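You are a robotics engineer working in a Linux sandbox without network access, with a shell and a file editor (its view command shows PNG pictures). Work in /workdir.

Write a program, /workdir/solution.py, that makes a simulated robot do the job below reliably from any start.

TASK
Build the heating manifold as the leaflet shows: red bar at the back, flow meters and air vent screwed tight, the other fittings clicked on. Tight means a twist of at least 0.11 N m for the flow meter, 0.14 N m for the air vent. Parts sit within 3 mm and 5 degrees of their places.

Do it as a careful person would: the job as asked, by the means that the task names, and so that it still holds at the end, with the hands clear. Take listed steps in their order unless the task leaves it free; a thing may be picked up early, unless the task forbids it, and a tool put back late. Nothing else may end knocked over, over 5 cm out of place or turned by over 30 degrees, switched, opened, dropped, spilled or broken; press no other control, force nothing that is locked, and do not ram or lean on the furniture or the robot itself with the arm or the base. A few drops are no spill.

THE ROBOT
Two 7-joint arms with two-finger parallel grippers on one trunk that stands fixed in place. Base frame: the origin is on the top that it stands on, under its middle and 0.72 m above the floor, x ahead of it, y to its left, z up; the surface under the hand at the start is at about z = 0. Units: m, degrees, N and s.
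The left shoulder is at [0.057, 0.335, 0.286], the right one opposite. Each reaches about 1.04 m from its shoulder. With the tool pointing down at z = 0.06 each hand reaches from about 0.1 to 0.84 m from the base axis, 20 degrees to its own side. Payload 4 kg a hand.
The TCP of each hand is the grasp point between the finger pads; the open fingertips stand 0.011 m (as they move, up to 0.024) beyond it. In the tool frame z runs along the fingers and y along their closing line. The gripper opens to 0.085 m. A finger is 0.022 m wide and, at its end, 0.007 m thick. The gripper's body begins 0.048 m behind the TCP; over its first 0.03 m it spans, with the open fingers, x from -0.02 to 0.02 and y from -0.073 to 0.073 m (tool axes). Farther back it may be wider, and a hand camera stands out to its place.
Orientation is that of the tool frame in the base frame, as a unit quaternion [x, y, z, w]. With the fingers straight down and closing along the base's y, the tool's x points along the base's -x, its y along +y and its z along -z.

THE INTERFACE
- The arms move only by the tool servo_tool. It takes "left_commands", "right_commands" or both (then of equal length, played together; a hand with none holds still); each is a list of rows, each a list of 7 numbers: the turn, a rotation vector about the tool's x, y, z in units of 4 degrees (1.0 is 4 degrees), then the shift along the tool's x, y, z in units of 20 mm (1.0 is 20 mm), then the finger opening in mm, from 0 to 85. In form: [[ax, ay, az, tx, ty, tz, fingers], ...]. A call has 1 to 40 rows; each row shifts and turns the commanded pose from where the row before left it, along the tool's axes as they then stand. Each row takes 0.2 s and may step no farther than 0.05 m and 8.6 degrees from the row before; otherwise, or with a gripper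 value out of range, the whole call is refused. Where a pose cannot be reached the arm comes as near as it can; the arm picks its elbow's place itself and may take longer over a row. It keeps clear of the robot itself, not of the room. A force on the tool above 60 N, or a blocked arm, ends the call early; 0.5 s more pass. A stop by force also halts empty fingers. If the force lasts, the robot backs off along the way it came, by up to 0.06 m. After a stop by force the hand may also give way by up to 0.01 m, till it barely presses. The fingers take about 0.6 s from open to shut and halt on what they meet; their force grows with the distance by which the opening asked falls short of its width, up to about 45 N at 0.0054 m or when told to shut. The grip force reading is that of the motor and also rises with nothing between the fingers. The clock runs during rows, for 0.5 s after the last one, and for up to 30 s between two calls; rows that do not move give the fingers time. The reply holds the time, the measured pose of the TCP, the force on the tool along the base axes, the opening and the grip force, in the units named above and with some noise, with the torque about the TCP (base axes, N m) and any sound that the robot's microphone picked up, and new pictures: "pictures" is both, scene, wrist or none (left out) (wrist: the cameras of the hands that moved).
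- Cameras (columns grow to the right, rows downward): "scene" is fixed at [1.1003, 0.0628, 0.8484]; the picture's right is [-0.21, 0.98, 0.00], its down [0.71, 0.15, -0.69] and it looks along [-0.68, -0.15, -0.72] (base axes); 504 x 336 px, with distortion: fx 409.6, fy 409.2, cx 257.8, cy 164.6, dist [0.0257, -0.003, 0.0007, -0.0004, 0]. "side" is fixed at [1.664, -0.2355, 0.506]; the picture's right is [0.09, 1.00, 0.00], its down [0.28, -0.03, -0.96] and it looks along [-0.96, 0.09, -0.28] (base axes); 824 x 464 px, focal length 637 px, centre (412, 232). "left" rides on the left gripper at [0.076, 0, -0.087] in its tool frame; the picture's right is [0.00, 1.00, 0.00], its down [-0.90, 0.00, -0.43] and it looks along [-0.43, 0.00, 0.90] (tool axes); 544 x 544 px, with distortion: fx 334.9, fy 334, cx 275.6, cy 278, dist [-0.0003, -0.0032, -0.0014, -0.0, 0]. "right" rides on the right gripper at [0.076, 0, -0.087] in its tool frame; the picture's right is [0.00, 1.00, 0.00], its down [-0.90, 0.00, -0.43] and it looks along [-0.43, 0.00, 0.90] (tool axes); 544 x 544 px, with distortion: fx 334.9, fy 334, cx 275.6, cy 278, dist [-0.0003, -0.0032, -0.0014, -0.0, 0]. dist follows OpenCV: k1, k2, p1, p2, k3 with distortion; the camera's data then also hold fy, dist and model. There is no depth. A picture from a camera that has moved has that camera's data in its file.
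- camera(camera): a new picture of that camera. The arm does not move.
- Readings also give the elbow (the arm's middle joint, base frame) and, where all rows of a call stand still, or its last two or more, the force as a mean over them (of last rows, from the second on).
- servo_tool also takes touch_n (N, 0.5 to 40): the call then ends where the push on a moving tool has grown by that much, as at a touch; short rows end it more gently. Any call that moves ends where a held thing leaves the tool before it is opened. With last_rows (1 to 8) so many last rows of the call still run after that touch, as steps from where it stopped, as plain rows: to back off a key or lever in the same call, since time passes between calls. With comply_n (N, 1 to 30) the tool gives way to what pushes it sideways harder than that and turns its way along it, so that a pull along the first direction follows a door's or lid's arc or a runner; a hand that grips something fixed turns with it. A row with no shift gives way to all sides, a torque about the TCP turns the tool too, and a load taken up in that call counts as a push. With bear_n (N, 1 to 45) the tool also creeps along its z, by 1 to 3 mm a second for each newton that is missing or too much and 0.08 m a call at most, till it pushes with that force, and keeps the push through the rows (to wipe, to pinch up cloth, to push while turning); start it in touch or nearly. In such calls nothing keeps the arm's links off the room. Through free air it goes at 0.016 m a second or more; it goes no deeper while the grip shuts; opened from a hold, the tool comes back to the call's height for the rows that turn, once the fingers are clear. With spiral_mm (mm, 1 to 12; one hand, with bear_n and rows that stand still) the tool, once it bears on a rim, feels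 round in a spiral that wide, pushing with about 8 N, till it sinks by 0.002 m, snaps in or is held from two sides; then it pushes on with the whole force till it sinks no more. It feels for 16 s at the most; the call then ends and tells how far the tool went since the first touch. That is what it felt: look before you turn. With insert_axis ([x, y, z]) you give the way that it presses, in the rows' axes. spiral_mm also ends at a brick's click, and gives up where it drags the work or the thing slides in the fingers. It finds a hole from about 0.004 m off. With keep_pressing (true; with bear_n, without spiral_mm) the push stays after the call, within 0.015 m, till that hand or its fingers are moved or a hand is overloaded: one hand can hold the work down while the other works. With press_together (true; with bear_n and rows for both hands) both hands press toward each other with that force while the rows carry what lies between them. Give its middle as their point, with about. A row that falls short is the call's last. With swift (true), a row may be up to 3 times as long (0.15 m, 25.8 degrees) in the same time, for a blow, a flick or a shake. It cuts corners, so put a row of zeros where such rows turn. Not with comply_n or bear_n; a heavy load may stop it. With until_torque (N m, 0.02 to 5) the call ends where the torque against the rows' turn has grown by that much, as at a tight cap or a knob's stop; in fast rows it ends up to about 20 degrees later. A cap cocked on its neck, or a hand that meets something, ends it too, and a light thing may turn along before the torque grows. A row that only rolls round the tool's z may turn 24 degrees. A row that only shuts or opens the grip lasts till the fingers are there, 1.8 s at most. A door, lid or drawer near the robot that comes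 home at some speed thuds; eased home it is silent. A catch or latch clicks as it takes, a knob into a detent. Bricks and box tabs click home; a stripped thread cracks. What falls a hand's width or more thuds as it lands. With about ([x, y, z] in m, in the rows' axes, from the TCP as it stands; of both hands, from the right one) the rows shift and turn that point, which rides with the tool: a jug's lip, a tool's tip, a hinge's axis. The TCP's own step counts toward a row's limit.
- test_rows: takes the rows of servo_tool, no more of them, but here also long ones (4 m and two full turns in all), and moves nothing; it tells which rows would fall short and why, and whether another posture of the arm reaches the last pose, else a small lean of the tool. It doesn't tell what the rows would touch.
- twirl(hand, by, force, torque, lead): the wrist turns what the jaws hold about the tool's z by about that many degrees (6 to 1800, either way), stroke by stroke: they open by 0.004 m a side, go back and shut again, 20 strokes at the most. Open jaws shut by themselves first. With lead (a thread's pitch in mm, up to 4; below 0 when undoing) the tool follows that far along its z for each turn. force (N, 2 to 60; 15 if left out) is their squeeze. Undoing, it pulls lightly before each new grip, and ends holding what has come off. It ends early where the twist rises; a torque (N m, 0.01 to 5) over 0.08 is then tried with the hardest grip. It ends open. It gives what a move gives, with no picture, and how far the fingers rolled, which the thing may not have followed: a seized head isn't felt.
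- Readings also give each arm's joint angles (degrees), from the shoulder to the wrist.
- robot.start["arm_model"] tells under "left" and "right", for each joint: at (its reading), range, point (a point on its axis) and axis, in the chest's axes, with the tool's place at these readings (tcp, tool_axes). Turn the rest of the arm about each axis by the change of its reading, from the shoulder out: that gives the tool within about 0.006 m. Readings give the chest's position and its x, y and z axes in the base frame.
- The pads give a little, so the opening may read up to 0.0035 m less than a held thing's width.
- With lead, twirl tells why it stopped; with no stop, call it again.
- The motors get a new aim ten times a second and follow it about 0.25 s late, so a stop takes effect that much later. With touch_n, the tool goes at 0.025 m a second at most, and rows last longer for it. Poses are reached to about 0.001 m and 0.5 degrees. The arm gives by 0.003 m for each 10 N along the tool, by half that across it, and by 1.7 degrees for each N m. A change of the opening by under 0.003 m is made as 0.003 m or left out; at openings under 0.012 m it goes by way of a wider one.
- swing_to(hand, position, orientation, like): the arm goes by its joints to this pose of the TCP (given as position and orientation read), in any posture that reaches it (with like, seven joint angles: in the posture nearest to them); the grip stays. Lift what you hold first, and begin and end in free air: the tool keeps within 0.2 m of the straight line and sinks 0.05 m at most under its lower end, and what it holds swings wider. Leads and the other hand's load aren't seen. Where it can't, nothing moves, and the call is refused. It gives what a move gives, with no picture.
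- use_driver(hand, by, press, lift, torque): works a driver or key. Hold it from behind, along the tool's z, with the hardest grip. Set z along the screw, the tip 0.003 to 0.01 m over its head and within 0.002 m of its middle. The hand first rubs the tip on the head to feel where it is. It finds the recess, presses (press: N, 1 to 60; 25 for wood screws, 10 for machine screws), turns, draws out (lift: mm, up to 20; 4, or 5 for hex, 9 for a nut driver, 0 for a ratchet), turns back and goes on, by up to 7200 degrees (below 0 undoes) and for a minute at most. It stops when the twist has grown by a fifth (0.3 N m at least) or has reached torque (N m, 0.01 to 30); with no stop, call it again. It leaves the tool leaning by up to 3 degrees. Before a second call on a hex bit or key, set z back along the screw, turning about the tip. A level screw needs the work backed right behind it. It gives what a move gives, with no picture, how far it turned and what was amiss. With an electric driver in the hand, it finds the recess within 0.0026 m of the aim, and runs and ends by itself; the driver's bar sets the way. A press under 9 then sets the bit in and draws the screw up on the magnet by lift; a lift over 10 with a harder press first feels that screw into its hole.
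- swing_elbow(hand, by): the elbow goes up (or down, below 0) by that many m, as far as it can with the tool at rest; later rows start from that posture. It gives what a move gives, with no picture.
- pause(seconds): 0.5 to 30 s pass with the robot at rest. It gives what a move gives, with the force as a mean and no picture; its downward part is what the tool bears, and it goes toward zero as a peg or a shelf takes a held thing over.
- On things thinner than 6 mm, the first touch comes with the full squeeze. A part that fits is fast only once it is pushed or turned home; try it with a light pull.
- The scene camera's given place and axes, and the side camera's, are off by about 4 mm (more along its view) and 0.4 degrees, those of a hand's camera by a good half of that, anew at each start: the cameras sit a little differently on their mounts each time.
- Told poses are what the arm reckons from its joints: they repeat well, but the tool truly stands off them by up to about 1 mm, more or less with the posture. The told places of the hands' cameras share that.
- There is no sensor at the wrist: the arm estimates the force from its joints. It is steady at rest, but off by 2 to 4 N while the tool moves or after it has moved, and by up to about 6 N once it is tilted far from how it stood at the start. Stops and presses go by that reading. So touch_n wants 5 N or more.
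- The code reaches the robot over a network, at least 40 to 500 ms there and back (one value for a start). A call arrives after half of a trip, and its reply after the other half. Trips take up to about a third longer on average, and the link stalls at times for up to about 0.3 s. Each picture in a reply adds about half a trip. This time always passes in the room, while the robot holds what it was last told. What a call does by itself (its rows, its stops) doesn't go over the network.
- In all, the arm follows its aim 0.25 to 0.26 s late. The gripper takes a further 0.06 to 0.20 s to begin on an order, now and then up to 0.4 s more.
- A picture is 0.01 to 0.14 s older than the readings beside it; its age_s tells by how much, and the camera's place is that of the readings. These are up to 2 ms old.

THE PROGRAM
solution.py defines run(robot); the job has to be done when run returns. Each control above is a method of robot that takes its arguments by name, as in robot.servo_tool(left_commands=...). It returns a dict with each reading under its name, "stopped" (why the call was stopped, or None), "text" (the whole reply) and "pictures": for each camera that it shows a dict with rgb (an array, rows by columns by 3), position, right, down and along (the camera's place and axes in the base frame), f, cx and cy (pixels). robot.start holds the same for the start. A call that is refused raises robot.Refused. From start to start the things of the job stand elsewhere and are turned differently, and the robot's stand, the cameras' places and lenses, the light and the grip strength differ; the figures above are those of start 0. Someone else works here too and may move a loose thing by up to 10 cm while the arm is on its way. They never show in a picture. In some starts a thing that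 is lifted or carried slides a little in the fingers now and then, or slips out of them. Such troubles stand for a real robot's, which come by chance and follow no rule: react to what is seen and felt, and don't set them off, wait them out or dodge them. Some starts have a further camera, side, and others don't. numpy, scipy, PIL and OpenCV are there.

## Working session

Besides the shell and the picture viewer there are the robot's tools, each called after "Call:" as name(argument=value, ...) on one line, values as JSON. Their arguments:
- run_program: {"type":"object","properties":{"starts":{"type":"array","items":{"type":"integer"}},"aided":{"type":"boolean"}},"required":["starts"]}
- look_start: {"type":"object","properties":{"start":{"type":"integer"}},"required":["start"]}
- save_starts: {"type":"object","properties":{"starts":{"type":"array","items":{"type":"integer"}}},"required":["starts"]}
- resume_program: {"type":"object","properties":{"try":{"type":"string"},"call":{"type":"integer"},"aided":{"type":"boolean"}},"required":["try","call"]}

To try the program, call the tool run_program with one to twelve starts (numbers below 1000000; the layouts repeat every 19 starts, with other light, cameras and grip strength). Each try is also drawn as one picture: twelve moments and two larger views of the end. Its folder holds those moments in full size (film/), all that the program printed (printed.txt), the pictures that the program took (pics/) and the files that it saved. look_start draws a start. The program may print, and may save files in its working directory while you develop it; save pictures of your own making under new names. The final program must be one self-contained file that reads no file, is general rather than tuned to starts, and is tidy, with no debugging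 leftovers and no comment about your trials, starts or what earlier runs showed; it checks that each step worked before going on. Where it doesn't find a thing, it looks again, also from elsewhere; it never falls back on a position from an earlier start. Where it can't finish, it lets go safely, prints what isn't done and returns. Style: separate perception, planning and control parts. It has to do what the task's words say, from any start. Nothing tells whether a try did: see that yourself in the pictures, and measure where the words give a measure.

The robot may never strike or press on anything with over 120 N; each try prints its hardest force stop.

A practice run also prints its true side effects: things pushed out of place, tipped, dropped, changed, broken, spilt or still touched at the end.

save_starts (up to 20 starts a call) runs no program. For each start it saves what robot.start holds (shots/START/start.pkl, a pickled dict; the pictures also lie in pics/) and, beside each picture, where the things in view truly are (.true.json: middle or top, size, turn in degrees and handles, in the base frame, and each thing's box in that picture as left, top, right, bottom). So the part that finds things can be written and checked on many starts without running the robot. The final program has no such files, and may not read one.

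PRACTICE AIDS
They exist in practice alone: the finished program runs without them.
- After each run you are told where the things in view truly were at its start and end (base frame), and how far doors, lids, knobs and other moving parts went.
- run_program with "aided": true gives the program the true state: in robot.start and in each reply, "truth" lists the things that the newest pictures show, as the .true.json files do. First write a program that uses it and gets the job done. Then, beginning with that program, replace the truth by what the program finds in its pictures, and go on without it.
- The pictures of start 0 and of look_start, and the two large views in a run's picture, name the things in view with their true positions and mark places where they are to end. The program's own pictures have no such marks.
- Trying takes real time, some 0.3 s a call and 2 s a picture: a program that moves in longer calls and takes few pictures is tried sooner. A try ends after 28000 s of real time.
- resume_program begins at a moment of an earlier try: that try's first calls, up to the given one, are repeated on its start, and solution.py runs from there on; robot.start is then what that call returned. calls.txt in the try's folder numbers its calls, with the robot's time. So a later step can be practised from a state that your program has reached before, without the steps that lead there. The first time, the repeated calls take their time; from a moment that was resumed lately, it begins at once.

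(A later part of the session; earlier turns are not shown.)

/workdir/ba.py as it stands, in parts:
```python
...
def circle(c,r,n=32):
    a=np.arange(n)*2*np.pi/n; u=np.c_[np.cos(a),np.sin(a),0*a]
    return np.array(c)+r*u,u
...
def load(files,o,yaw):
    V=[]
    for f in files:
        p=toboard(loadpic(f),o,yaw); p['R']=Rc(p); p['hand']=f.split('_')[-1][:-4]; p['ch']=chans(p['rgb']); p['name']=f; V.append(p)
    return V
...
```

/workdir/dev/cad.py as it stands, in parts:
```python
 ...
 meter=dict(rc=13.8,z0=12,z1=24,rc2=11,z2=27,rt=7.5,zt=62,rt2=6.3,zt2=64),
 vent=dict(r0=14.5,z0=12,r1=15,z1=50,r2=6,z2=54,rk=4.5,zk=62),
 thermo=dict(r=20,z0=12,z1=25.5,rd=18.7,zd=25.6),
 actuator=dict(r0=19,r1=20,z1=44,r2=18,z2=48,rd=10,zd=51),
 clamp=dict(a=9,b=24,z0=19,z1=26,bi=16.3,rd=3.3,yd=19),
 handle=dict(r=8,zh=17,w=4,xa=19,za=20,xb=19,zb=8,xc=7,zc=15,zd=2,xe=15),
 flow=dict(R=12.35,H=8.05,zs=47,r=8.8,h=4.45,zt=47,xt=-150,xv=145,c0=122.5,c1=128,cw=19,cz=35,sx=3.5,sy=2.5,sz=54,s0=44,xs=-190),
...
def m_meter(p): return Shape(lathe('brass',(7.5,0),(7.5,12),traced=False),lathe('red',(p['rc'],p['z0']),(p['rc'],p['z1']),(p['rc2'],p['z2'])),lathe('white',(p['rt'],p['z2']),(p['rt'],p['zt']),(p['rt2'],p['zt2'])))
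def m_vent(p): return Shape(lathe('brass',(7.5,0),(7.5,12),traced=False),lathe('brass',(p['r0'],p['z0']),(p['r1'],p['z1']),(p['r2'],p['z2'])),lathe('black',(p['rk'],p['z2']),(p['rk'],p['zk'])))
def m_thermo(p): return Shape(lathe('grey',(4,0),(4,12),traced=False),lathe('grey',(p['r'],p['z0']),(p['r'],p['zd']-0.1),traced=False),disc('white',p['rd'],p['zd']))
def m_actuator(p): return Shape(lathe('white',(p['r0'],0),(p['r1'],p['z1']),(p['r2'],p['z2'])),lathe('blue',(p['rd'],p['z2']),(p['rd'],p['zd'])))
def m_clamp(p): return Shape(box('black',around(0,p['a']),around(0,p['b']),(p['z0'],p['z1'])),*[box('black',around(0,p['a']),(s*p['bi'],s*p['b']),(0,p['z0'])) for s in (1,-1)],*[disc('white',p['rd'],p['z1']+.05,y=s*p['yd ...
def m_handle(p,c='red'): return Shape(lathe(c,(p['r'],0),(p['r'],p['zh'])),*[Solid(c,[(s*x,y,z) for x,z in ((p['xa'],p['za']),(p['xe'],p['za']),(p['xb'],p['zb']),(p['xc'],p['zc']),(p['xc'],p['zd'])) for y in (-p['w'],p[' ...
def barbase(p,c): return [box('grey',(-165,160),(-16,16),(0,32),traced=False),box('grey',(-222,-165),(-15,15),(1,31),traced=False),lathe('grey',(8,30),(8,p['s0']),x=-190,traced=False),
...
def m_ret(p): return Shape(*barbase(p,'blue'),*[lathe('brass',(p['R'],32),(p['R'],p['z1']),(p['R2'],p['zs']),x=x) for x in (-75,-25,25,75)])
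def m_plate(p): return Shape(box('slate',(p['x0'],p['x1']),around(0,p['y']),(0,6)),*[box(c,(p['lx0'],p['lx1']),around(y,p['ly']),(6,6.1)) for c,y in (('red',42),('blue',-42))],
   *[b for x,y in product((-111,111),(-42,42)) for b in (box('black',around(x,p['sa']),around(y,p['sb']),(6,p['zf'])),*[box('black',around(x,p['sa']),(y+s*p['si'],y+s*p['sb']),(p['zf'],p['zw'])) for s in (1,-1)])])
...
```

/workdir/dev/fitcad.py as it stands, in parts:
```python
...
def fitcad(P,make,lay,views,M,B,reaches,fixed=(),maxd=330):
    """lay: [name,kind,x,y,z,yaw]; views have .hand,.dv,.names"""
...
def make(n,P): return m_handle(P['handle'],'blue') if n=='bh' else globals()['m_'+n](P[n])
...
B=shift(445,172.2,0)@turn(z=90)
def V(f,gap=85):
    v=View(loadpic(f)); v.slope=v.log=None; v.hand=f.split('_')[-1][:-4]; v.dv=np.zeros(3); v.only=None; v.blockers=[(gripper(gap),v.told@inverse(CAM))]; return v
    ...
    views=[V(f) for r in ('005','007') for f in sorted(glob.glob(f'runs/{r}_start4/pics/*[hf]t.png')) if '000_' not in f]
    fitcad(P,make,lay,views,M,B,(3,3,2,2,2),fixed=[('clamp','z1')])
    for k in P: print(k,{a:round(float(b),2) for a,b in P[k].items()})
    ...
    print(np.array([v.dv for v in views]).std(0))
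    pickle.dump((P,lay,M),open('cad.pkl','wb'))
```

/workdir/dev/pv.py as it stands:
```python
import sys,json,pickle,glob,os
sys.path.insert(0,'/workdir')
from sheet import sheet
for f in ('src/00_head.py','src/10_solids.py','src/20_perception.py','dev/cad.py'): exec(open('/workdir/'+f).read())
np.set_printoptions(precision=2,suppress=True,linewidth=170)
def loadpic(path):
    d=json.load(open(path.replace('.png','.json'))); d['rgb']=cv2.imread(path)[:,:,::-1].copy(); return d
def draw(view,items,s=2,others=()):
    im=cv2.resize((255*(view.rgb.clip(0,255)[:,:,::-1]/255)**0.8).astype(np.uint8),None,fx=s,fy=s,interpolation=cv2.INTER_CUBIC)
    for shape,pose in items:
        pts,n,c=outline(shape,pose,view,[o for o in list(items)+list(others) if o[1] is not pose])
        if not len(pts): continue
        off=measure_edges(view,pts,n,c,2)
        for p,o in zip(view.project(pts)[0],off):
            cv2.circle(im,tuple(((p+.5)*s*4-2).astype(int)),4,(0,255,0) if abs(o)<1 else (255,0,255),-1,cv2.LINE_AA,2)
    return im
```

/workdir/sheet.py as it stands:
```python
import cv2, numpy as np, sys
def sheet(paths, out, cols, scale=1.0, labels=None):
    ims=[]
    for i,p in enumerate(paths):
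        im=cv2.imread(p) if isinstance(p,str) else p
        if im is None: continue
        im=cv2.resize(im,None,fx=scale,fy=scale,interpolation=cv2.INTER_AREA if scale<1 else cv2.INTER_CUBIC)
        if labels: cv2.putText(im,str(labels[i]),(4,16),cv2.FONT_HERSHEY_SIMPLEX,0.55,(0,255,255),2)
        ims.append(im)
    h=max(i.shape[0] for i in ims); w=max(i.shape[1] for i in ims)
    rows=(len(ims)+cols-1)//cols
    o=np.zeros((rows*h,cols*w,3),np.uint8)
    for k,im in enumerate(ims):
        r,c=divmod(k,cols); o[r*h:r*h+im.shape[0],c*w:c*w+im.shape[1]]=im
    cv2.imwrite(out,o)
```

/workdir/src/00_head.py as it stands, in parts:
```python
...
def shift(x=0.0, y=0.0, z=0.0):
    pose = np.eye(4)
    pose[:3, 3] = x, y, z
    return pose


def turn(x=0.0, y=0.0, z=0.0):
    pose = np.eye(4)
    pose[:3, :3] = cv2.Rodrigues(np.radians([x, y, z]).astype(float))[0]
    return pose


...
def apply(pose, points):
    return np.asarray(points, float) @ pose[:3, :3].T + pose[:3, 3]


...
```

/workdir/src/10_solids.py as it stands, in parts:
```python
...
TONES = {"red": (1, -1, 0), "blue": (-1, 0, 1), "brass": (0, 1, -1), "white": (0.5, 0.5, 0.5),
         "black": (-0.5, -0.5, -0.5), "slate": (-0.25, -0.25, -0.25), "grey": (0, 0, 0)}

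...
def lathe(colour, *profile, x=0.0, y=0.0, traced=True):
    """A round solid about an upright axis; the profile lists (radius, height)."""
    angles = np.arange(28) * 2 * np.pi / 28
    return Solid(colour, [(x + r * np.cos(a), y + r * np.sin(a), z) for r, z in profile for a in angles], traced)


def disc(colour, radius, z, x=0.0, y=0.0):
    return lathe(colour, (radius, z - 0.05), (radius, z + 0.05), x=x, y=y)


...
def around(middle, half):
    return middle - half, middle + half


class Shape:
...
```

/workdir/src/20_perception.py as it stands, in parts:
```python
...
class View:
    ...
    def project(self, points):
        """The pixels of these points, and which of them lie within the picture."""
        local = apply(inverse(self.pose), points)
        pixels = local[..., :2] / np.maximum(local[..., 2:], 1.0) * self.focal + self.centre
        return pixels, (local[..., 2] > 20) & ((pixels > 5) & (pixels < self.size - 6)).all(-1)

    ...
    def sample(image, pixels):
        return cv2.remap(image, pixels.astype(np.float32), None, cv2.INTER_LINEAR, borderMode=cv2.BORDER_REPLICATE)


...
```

```bash
cd /workdir; cp cad.pkl cad0.pkl; for g in 1.5 2.2; do sed "s/^def V(f,gap=85):/def V(f,gap=85):\n    v=V0(f,gap); v.rgb=255*(v.rgb.clip(0)\/255)**$g*1.5; return v\ndef V0(f,gap=85):/; s/'cad.pkl','wb'/'cadg.pkl','wb'/" dev/fitcad.py > t2.py; python t2.py | sed 's/np.float64//g' | sed -n '5,17p;21,26p'; done
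```

```text
2 36208 0.2590493102624216 {'meter': (0.93), 'vent': (0.76), 'thermo': (0.67), 'actuator': (0.77), 'clamp': (0.86), 'handle': (0.95), 'flow': (0.81), 'ret': (0.73), 'plate': (0.69)}
meter {'rc': 13.6, 'z0': 12.3, 'z1': 26.3, 'rc2': 11.29, 'z2': 27.86, 'rt': 7.5, 'zt': 62.06, 'rt2': 6.05, 'zt2': 63.92}
vent {'r0': 14.14, 'z0': 15.01, 'r1': 15.39, 'z1': 52.31, 'r2': 6.0, 'z2': 53.85, 'rk': 4.43, 'zk': 61.88}
thermo {'r': 20.0, 'z0': 12.0, 'z1': 25.5, 'rd': 19.13, 'zd': 24.93}
actuator {'r0': 19.89, 'r1': 20.16, 'z1': 43.49, 'r2': 18.15, 'z2': 47.73, 'rd': 10.02, 'zd': 50.73}
clamp {'a': 8.49, 'b': 23.71, 'z0': 18.01, 'z1': 26.0, 'bi': 16.8, 'rd': 3.22, 'yd': 18.99}
handle {'r': 9.08, 'zh': 12.91, 'w': 3.79, 'xa': 18.59, 'za': 19.04, 'xb': 18.87, 'zb': 4.16, 'xc': 8.19, 'zc': 15.41, 'zd': 2.68, 'xe': 12.44}
flow {'R': 12.41, 'H': 8.34, 'zs': 46.72, 'r': 8.95, 'h': 4.83, 'zt': 46.55, 'xt': -150.21, 'xv': 145.27, 'c0': 122.59, 'c1': 127.79, 'cw': 18.59, 'cz': 35.81, 'sx': 3.29, 'sy': 2.07, 'sz': 53.96, 's0': 43.7, 'xs': -191.73}
ret {'R': 11.76, 'z1': 41.03, 'R2': 10.18, 'zs': 46.72, 'r': 8.91, 'h': 4.79, 'zt': 46.6, 'xt': -150.16, 'c0': 122.46, 'c1': 127.95, 'cw': 18.11, 'cz': 35.74, 'sx': 3.25, 'sy': 2.18, 'sz': 53.41, 's0': 43.77, 'xs': -191.65}
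plate {'x0': -184.92, 'x1': 153.86, 'y': 72.45, 'lx0': -179.47, 'lx1': -123.52, 'ly': 10.04, 'sa': 9.69, 'sb': 23.85, 'si': 16.97, 'zf': 29.21, 'zw': 42.66}
plate [ 0.36  0.25 18.    0.1 ]
flow [   0.19 -127.9    36.      0.06]
ret [   0.11 -200.03   36.      0.04]
meter [217.41  40.45  20.    -0.  ]
meter [279.41  40.43  20.     0.  ]
meter [341.39  40.4   20.    -0.  ]
meter [217.41 -27.54  20.    -0.  ]
thermo [ 221.48 -124.11   20.      0.  ]
thermo [ 301.46 -123.93   20.      0.  ]
2 33722 0.26927524274688086 {'meter': (0.85), 'vent': (0.71), 'thermo': (0.64), 'actuator': (0.77), 'clamp': (0.84), 'handle': (0.86), 'flow': (0.75), 'ret': (0.61), 'plate': (0.62)}
meter {'rc': 13.59, 'z0': 11.62, 'z1': 26.85, 'rc2': 11.29, 'z2': 28.14, 'rt': 7.4, 'zt': 62.3, 'rt2': 6.08, 'zt2': 63.92}
vent {'r0': 14.32, 'z0': 15.58, 'r1': 15.41, 'z1': 52.69, 'r2': 6.0, 'z2': 53.92, 'rk': 4.53, 'zk': 62.03}
thermo {'r': 20.0, 'z0': 12.0, 'z1': 25.5, 'rd': 19.01, 'zd': 25.13}
actuator {'r0': 19.84, 'r1': 20.12, 'z1': 43.48, 'r2': 18.15, 'z2': 47.68, 'rd': 10.11, 'zd': 50.83}
clamp {'a': 8.59, 'b': 23.78, 'z0': 18.03, 'z1': 26.0, 'bi': 16.75, 'rd': 3.13, 'yd': 19.0}
handle {'r': 9.17, 'zh': 13.13, 'w': 3.99, 'xa': 18.82, 'za': 19.04, 'xb': 19.01, 'zb': 3.91, 'xc': 8.2, 'zc': 15.48, 'zd': 4.04, 'xe': 12.31}
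flow {'R': 12.6, 'H': 8.47, 'zs': 46.79, 'r': 9.16, 'h': 4.96, 'zt': 46.6, 'xt': -150.21, 'xv': 145.28, 'c0': 122.6, 'c1': 127.79, 'cw': 18.58, 'cz': 36.2, 'sx': 3.26, 'sy': 2.05, 'sz': 54.63, 's0': 44.28, 'xs': -191.84}
ret {'R': 12.19, 'z1': 38.02, 'R2': 9.94, 'zs': 47.47, 'r': 9.16, 'h': 4.94, 'zt': 46.69, 'xt': -150.23, 'c0': 122.23, 'c1': 128.28, 'cw': 18.06, 'cz': 35.93, 'sx': 3.27, 'sy': 2.06, 'sz': 53.99, 's0': 44.35, 'xs': -191.81}
plate {'x0': -185.09, 'x1': 153.97, 'y': 72.52, 'lx0': -179.36, 'lx1': -123.65, 'ly': 9.95, 'sa': 9.67, 'sb': 23.94, 'si': 16.85, 'zf': 29.45, 'zw': 42.79}
plate [ 0.34  0.26 18.    0.1 ]
flow [   0.17 -127.88   36.      0.07]
ret [   0.15 -200.     36.      0.05]
meter [217.43  40.47  20.    -0.  ]
meter [279.43  40.44  20.    -0.  ]
meter [341.4   40.41  20.    -0.  ]
meter [217.45 -27.53  20.    -0.  ]
thermo [ 221.43 -124.15   20.      0.  ]
thermo [ 301.42 -123.96   20.      0.  ]
```

```bash
cd /workdir; cat > t3.py <<'EOF'
exec(open('dev/fitcad.py').read().split("if __name__")[0])
P,lay,M=pickle.load(open('cad0.pkl','rb'))
items=[(make(l[0],P),B@shift(*l[2:5])@turn(z=l[5])) for l in lay]
def crop(f,i,half=45,s=5,pt=None,raw=False):
    v=V(f); v.pose=v.told@M[v.hand]; c=v.project(apply(items[i][1],items[i][0].centre if pt is None else pt))[0].astype(int)
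    im=draw(v,[] if raw else items,s); c=np.clip(c,half,544-half)
    return im[(c[1]-half)*s:(c[1]+half)*s,(c[0]-half)*s:(c[0]+half)*s]
A='runs/005_start4/pics/';C='runs/012_start4/pics/'
ims=[crop(A+'019_left.png',10,raw=True),crop(A+'019_left.png',10),crop(C+'132_left.png',10,raw=True),crop(A+'026_left.png',3),crop(A+'018_left.png',3),crop(A+'005_right.png',1,pt=(-190,0,50)),crop(A+'008_right.png',0,pt=(-181,-60,6)),crop(A+'023_left.png',0,pt=(150,-60,6)),crop(A+'023_left.png',0,pt=(111,-42,40)),crop(A+'008_right.png',0,pt=(-111,-42,40)),crop(A+'005_right.png',4),crop(A+'002_right.png',17)]
sheet(ims,'v/a.png',4,1)
EOF
python t3.py
```

```text
(no output)
```

View /workdir/v/a.png

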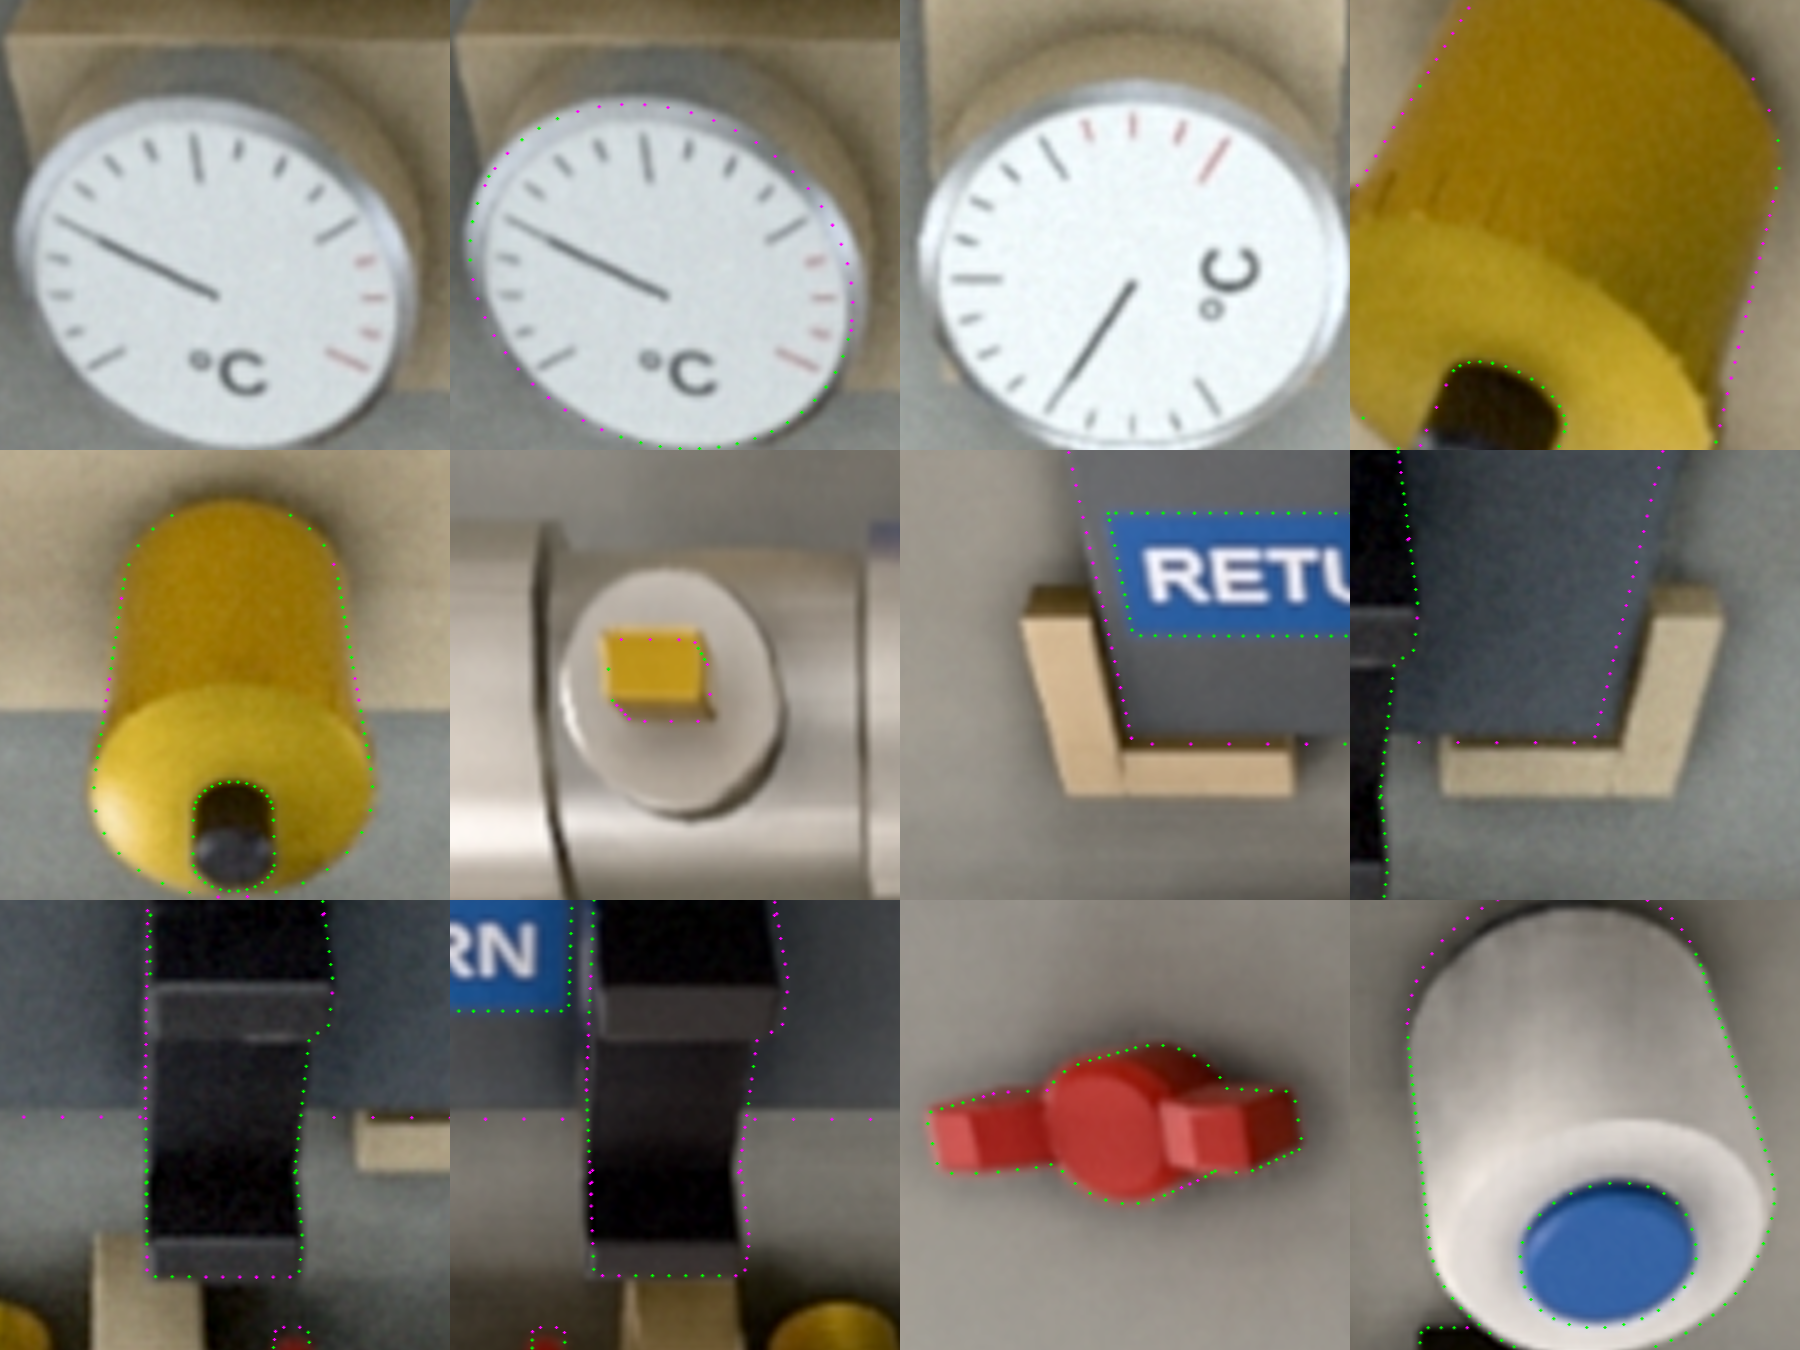

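```bash
cd /workdir; python - <<'EOF'
import re
s=open('dev/cad.py').read()
s=s.replace("vent=dict(r0=14.5,z0=12,r1=15,z1=50,r2=6,z2=54,rk=4.5,zk=62)","vent=dict(ra=14.3,za=13,rb=15.2,zb=46,z1=51,z2=54,rk=4.5,zk=62)")
s=s.replace("lathe('brass',(7.5,0),(7.5,12),traced=False),lathe('brass',(p['r0'],p['z0']),(p['r1'],p['z1']),(p['r2'],p['z2']))","lathe('brass',(7.5,0),(7.5,12),traced=False),lathe('brass',(p['ra'],p['za']),(p['ra'],p['zb'])),lathe('brass',(p['rb'],p['zb']),(p['rb'],p['z1']),(6,p['z2']))")
s=s.replace("thermo=dict(r=20,z0=12,z1=25.5,rd=18.7,zd=25.6)","thermo=dict(rb=20,zb=24,rt=18.7,zt=26)")
s=re.sub(r"def m_thermo.*","def m_thermo(p): return Shape(lathe('grey',(4,0),(4,12),traced=False),lathe('grey',(19.5,12),(19.5,p['zb']),traced=False),lathe('white',(p['rb'],p['zb']),(p['rt'],p['zt'])))",s)
s=s.replace("actuator=dict(r0=19,","actuator=dict(zb=3,r0=19,").replace("lathe('white',(p['r0'],0),","lathe('grey',(18,0),(18,3),traced=False),lathe('white',(p['r0'],p['zb']),")
s=s.replace("handle=dict(r=8,zh=17,","handle=dict(ra=8,zm=14,rt=6.5,zt=16,").replace("lathe(c,(p['r'],0),(p['r'],p['zh']))","lathe(c,(p['ra'],0),(p['ra'],p['zm']),(p['rt'],p['zt']))")
s=s.replace("box('slate',(p['x0'],p['x1']),around(0,p['y']),(0,6))","box('slate',(-181,155),(-70,70),(0,6),traced=False)")
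open('dev/cad.py','w').write(s)
import pickle
P,lay,M=pickle.load(open('cad0.pkl','rb')); P['handle']={}; pickle.dump((P,lay,M),open('cad.pkl','wb'))
EOF
python dev/fitcad.py | sed 's/np.float64//g'; sed -i 's/cad0.pkl/cad.pkl/' t3.py; python t3.py; python - <<'EOF'
import json
for t in json.load(open('/workdir/shots/4/pics/000_scene.true.json'))['things']: print({k:v for k,v in t.items() if k!='box'})
EOF
```

```text
3 36861 0.30267897771984076 {'meter': (0.86), 'vent': (0.64), 'thermo': (0.34), 'actuator': (0.7), 'clamp': (0.66), 'handle': (0.44), 'flow': (0.63), 'ret': (0.7), 'plate': (0.65)}
3 37184 0.2964443092416769 {'meter': (0.94), 'vent': (0.79), 'thermo': (0.66), 'actuator': (0.99), 'clamp': (0.85), 'handle': (0.97), 'flow': (0.85), 'ret': (0.89), 'plate': (0.81)}
2 36554 0.2847698141997935 {'meter': (0.95), 'vent': (0.8), 'thermo': (0.69), 'actuator': (0.99), 'clamp': (0.85), 'handle': (0.98), 'flow': (0.86), 'ret': (0.89), 'plate': (0.81)}
2 36490 0.2839622469972097 {'meter': (0.94), 'vent': (0.8), 'thermo': (0.69), 'actuator': (0.99), 'clamp': (0.85), 'handle': (0.98), 'flow': (0.85), 'ret': (0.88), 'plate': (0.82)}
2 36482 0.2830191860556686 {'meter': (0.94), 'vent': (0.8), 'thermo': (0.69), 'actuator': (0.99), 'clamp': (0.85), 'handle': (0.99), 'flow': (0.85), 'ret': (0.89), 'plate': (0.82)}
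meter {'rc': 13.56, 'z0': 12.27, 'z1': 25.55, 'rc2': 11.29, 'z2': 27.32, 'rt': 7.61, 'zt': 61.55, 'rt2': 5.88, 'zt2': 63.78}
vent {'ra': 13.92, 'za': 14.32, 'rb': 15.42, 'zb': 46.95, 'z1': 51.39, 'z2': 53.65, 'rk': 4.35, 'zk': 61.51}
thermo {'rb': 19.29, 'zb': 24.08, 'rt': 18.99, 'zt': 24.65}
actuator {'zb': 7.41, 'r0': 20.09, 'r1': 20.11, 'z1': 43.63, 'r2': 18.12, 'z2': 47.71, 'rd': 9.94, 'zd': 50.53}
clamp {'a': 8.37, 'b': 23.63, 'z0': 17.83, 'z1': 26.0, 'bi': 16.86, 'rd': 3.29, 'yd': 18.96}
handle {'ra': 8.96, 'zm': 12.68, 'rt': 6.13, 'zt': 15.62, 'w': 3.61, 'xa': 18.48, 'za': 18.93, 'xb': 18.66, 'zb': 4.22, 'xc': 8.25, 'zc': 15.39, 'zd': 1.44, 'xe': 12.62}
flow {'R': 12.17, 'H': 8.18, 'zs': 46.38, 'r': 8.61, 'h': 4.67, 'zt': 46.25, 'xt': -150.27, 'xv': 145.28, 'c0': 122.68, 'c1': 127.74, 'cw': 18.6, 'cz': 35.12, 'sx': 3.31, 'sy': 1.97, 'sz': 53.23, 's0': 43.16, 'xs': -191.58}
ret {'R': 11.31, 'z1': 43.17, 'R2': 10.1, 'zs': 45.86, 'r': 8.44, 'h': 4.57, 'zt': 46.12, 'xt': -150.22, 'c0': 122.62, 'c1': 127.84, 'cw': 18.1, 'cz': 35.0, 'sx': 3.34, 'sy': 1.93, 'sz': 52.76, 's0': 43.31, 'xs': -191.45}
plate {'x0': -182.85, 'x1': 154.0, 'y': 72.43, 'lx0': -179.52, 'lx1': -123.46, 'ly': 10.06, 'sa': 9.64, 'sb': 23.77, 'si': 17.03, 'zf': 28.82, 'zw': 42.36}
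plate [ 0.34  0.25 18.    0.1 ]
flow [   0.19 -127.92   36.      0.06]
ret [   0.09 -200.23   36.      0.05]
vent [279.36 -27.55  20.    -0.  ]
handle [-288.14 -194.98   18.      0.15]
bh [-368.12 -195.09   18.      0.15]
meter [217.39  40.46  20.    -0.  ]
meter [279.39  40.44  20.     0.  ]
meter [341.37  40.4   20.    -0.  ]
meter [217.4  -27.53  20.    -0.  ]
thermo [ 221.68 -124.15   20.      0.  ]
thermo [ 301.94 -123.81   20.      0.  ]
clamp [-273.03 -114.95   18.     -0.06]
clamp [-320.93 -114.97   18.     -0.05]
clamp [-368.97 -114.96   18.      0.06]
clamp [-416.83 -114.96   18.      0.03]
actuator [-268.02   41.93   18.      0.  ]
actuator [-268.05  -33.04   18.      0.  ]
actuator [-343.01   41.9    18.     -0.  ]
actuator [-343.06  -33.03   18.      0.  ]
left [ 0.18 -1.82  3.13] [ 0.05  0.05 -0.22]
right [ 3.23 -0.71  2.41] [ 0.03  0.29 -0.08]
[0.36 0.3  0.16]
{'name': 'flow bar', 'centre': [0.573, 0.14, 0.056], 'size': [0.389, 0.038, 0.068], 'yaw': 90.0, 'tilt': 0, 'foot_top_z': [0.022, 0.09]}
{'name': 'return bar', 'centre': [0.645, 0.14, 0.056], 'size': [0.389, 0.038, 0.068], 'yaw': 90.0, 'tilt': 0, 'foot_top_z': [0.022, 0.09]}
{'name': 'bar clamp', 'centre': [0.56, -0.1, 0.031], 'size': [0.018, 0.048, 0.026], 'yaw': 90.0, 'tilt': 0, 'foot_top_z': [0.018, 0.044]}
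{'name': 'bar clamp', 'centre': [0.56, -0.148, 0.031], 'size': [0.018, 0.048, 0.026], 'yaw': 90.0, 'tilt': 0, 'foot_top_z': [0.018, 0.044]}
{'name': 'bar clamp', 'centre': [0.56, -0.196, 0.031], 'size': [0.018, 0.048, 0.026], 'yaw': 90.0, 'tilt': 0, 'foot_top_z': [0.018, 0.044]}
{'name': 'bar clamp', 'centre': [0.56, -0.244, 0.031], 'size': [0.018, 0.048, 0.026], 'yaw': 90.0, 'tilt': 0, 'foot_top_z': [0.018, 0.044]}
{'name': 'flow meter', 'centre': [0.405, 0.39, 0.052], 'size': [0.028, 0.028, 0.064], 'yaw': 90.0, 'tilt': 0, 'foot_top_z': [0.02, 0.084]}
{'name': 'valve actuator', 'centre': [0.403, -0.095, 0.044], 'size': [0.04, 0.04, 0.052], 'yaw': 90.0, 'tilt': 0, 'foot_top_z': [0.018, 0.07]}
{'name': 'flow meter', 'centre': [0.405, 0.452, 0.052], 'size': [0.028, 0.028, 0.064], 'yaw': 90.0, 'tilt': 0, 'foot_top_z': [0.02, 0.084]}
{'name': 'valve actuator', 'centre': [0.403, -0.17, 0.044], 'size': [0.04, 0.04, 0.052], 'yaw': 90.0, 'tilt': 0, 'foot_top_z': [0.018, 0.07]}
{'name': 'flow meter', 'centre': [0.405, 0.514, 0.052], 'size': [0.028, 0.028, 0.064], 'yaw': 90.0, 'tilt': 0, 'foot_top_z': [0.02, 0.084]}
{'name': 'valve actuator', 'centre': [0.478, -0.095, 0.044], 'size': [0.04, 0.04, 0.052], 'yaw': 90.0, 'tilt': 0, 'foot_top_z': [0.018, 0.07]}
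{'name': 'flow meter', 'centre': [0.473, 0.39, 0.052], 'size': [0.028, 0.028, 0.064], 'yaw': 90.0, 'tilt': 0, 'foot_top_z': [0.02, 0.084]}
{'name': 'valve actuator', 'centre': [0.478, -0.17, 0.044], 'size': [0.04, 0.04, 0.052], 'yaw': 90.0, 'tilt': 0, 'foot_top_z': [0.018, 0.07]}
{'name': 'dial thermometer', 'centre': [0.57, 0.395, 0.033], 'size': [0.04, 0.04, 0.026], 'yaw': 90.0, 'tilt': 0, 'foot_top_z': [0.02, 0.046]}
{'name': 'red valve handle', 'centre': [0.64, -0.115, 0.028], 'size': [0.038, 0.016, 0.02], 'yaw': 90.0, 'tilt': 0, 'foot_top_z': [0.018, 0.038]}
```

```bash
cd /workdir; cat > t4.py <<'EOF'
exec(open('dev/fitcad.py').read().split("if __name__")[0])
P,lay,M=pickle.load(open('cad.pkl','rb'))
ims=[]
fs=[f for r in ('005','007','012') for f in sorted(glob.glob(f'runs/{r}_start4/pics/*left.png')) if '000_' not in f]
for f in fs:
    v=V(f); v.pose=v.told@M[v.hand]
    for x in (221.9,301.9):
        c=apply(B,(x,-124.6,46)); d=c-v.pose[:3,3]
        if np.linalg.norm(d)>215 or not v.project(c)[1] or v.project(c)[0][1]>330 or v.project(c)[0].min()<40 or v.project(c)[0].max()>500: continue
        g=np.arange(-25,25,.125)+.06; X,Y=np.meshgrid(g,-g); pts=c+np.stack([X,Y,0*X],-1)@B[:3,:3].T
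        im=v.sample(v.rgb,v.project(pts)[0]).clip(0,255).astype(np.uint8)[:,:,::-1].copy()
        for r in (17.5,20): 
            for a in np.arange(0,6.28,.2): cv2.circle(im,(int(200+8*r*np.cos(a)),int(200+8*r*np.sin(a))),1,(0,0,255),-1)
        cv2.putText(im,f[-12:-4]+str(np.round(d@B[:3,:3])),(4,14),0,.5,(0,255,255),1); ims.append(im)
print(len(ims)); sheet(ims[:12],'v/a.png',4,1)
EOF
python t4.py
```

```text
11
```

View /workdir/v/a.png

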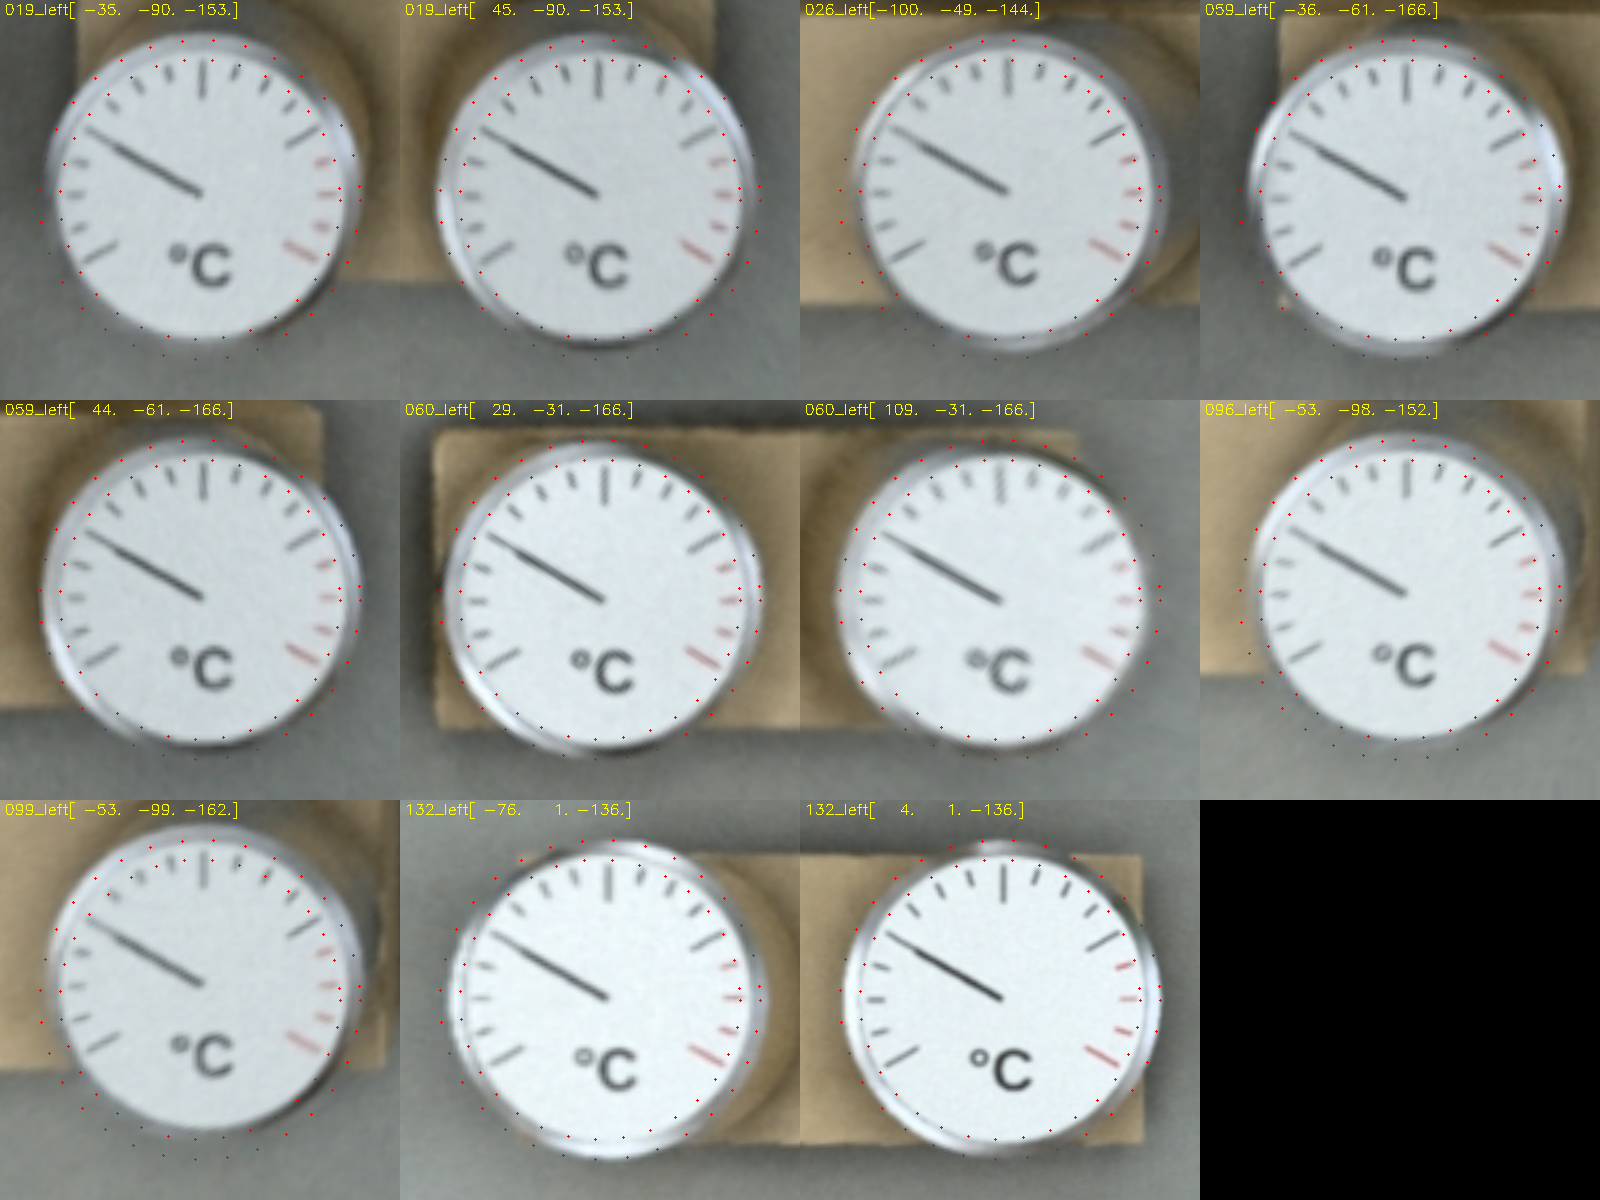

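```bash
cd /workdir; sed -i 's/"slate": (-0.25, -0.25, -0.25), "grey": (0, 0, 0)}/"silver": (0.25, 0.25, 0.25), "slate": (-0.25, -0.25, -0.25), "grey": (0, 0, 0)}/' src/10_solids.py; python - <<'EOF'
import re
s=open('dev/cad.py').read()
s=s.replace("thermo=dict(rb=20,zb=24,rt=18.7,zt=26)","thermo=dict(rz=20,zz=23.8,rd=18,zd=25.4)")
s=re.sub(r"def m_thermo.*","def m_thermo(p): return Shape(lathe('grey',(4,0),(4,12),traced=False),lathe('grey',(19.5,12),(19.5,23),traced=False),disc('silver',p['rz'],p['zz']),disc('white',p['rd'],p['zd']))",s)
open('dev/cad.py','w').write(s)
import pickle
P,lay,M=pickle.load(open('cad.pkl','rb')); P['thermo']={}; lay[10][3]=lay[11][3]=-124.6; pickle.dump((P,lay,M),open('cad.pkl','wb'))
EOF
sed "s/(3,3,2,2,2),fixed/(2,2,1.5,1.5,1.5),maxd=215,fixed/; s/'cad.pkl','wb'/'cadg.pkl','wb'/" dev/fitcad.py > t2.py; python t2.py | sed 's/np.float64//g' | sed -n '5,26p'
```

```text
1.5 16081 0.2509722038535308 {'meter': (0.93), 'vent': (0.78), 'thermo': (0.75), 'actuator': (0.98), 'clamp': (0.82), 'handle': (0.98), 'flow': (0.87), 'ret': (0.96), 'plate': (0.69)}
meter {'rc': 13.61, 'z0': 11.8, 'z1': 24.78, 'rc2': 11.29, 'z2': 26.65, 'rt': 7.6, 'zt': 60.99, 'rt2': 5.57, 'zt2': 63.51}
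vent {'ra': 14.03, 'za': 14.08, 'rb': 15.47, 'zb': 47.38, 'z1': 50.73, 'z2': 53.11, 'rk': 4.37, 'zk': 60.9}
thermo {'rz': 19.57, 'zz': 22.51, 'rd': 18.04, 'zd': 24.84}
actuator {'zb': 6.99, 'r0': 20.13, 'r1': 20.11, 'z1': 42.85, 'r2': 18.08, 'z2': 46.92, 'rd': 9.95, 'zd': 49.71}
clamp {'a': 8.08, 'b': 23.72, 'z0': 17.2, 'z1': 26.0, 'bi': 16.81, 'rd': 3.28, 'yd': 18.9}
handle {'ra': 9.01, 'zm': 12.39, 'rt': 6.13, 'zt': 15.62, 'w': 3.6, 'xa': 18.56, 'za': 18.69, 'xb': 18.78, 'zb': 3.83, 'xc': 8.64, 'zc': 15.37, 'zd': 1.37, 'xe': 12.6}
flow {'R': 12.28, 'H': 8.21, 'zs': 45.71, 'r': 8.75, 'h': 4.71, 'zt': 45.42, 'xt': -150.27, 'xv': 145.17, 'c0': 122.76, 'c1': 127.62, 'cw': 18.63, 'cz': 34.63, 'sx': 3.43, 'sy': 2.04, 'sz': 52.68, 's0': 42.73, 'xs': -191.48}
ret {'R': 11.55, 'z1': 42.05, 'R2': 10.26, 'zs': 45.06, 'r': 8.62, 'h': 4.63, 'zt': 45.34, 'xt': -150.19, 'c0': 122.72, 'c1': 127.73, 'cw': 18.3, 'cz': 34.54, 'sx': 3.38, 'sy': 2.04, 'sz': 52.08, 's0': 43.01, 'xs': -191.38}
plate {'x0': -182.85, 'x1': 154.0, 'y': 72.43, 'lx0': -179.63, 'lx1': -123.58, 'ly': 10.03, 'sa': 9.46, 'sb': 23.78, 'si': 17.03, 'zf': 28.35, 'zw': 41.96}
plate [ 0.58  0.4  18.    0.11]
flow [   0.27 -127.93   36.      0.04]
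ret [   0.14 -200.16   36.      0.03]
vent [279.34 -27.54  20.    -0.  ]
handle [-288.18 -194.77   18.     -0.  ]
bh [-368.25 -194.87   18.      0.23]
meter [217.49  40.47  20.    -0.  ]
meter [279.44  40.43  20.     0.  ]
meter [341.41  40.33  20.    -0.  ]
meter [217.45 -27.5   20.    -0.  ]
thermo [ 222.42 -124.34   20.      0.  ]
thermo [ 302.31 -124.39   20.      0.  ]
```

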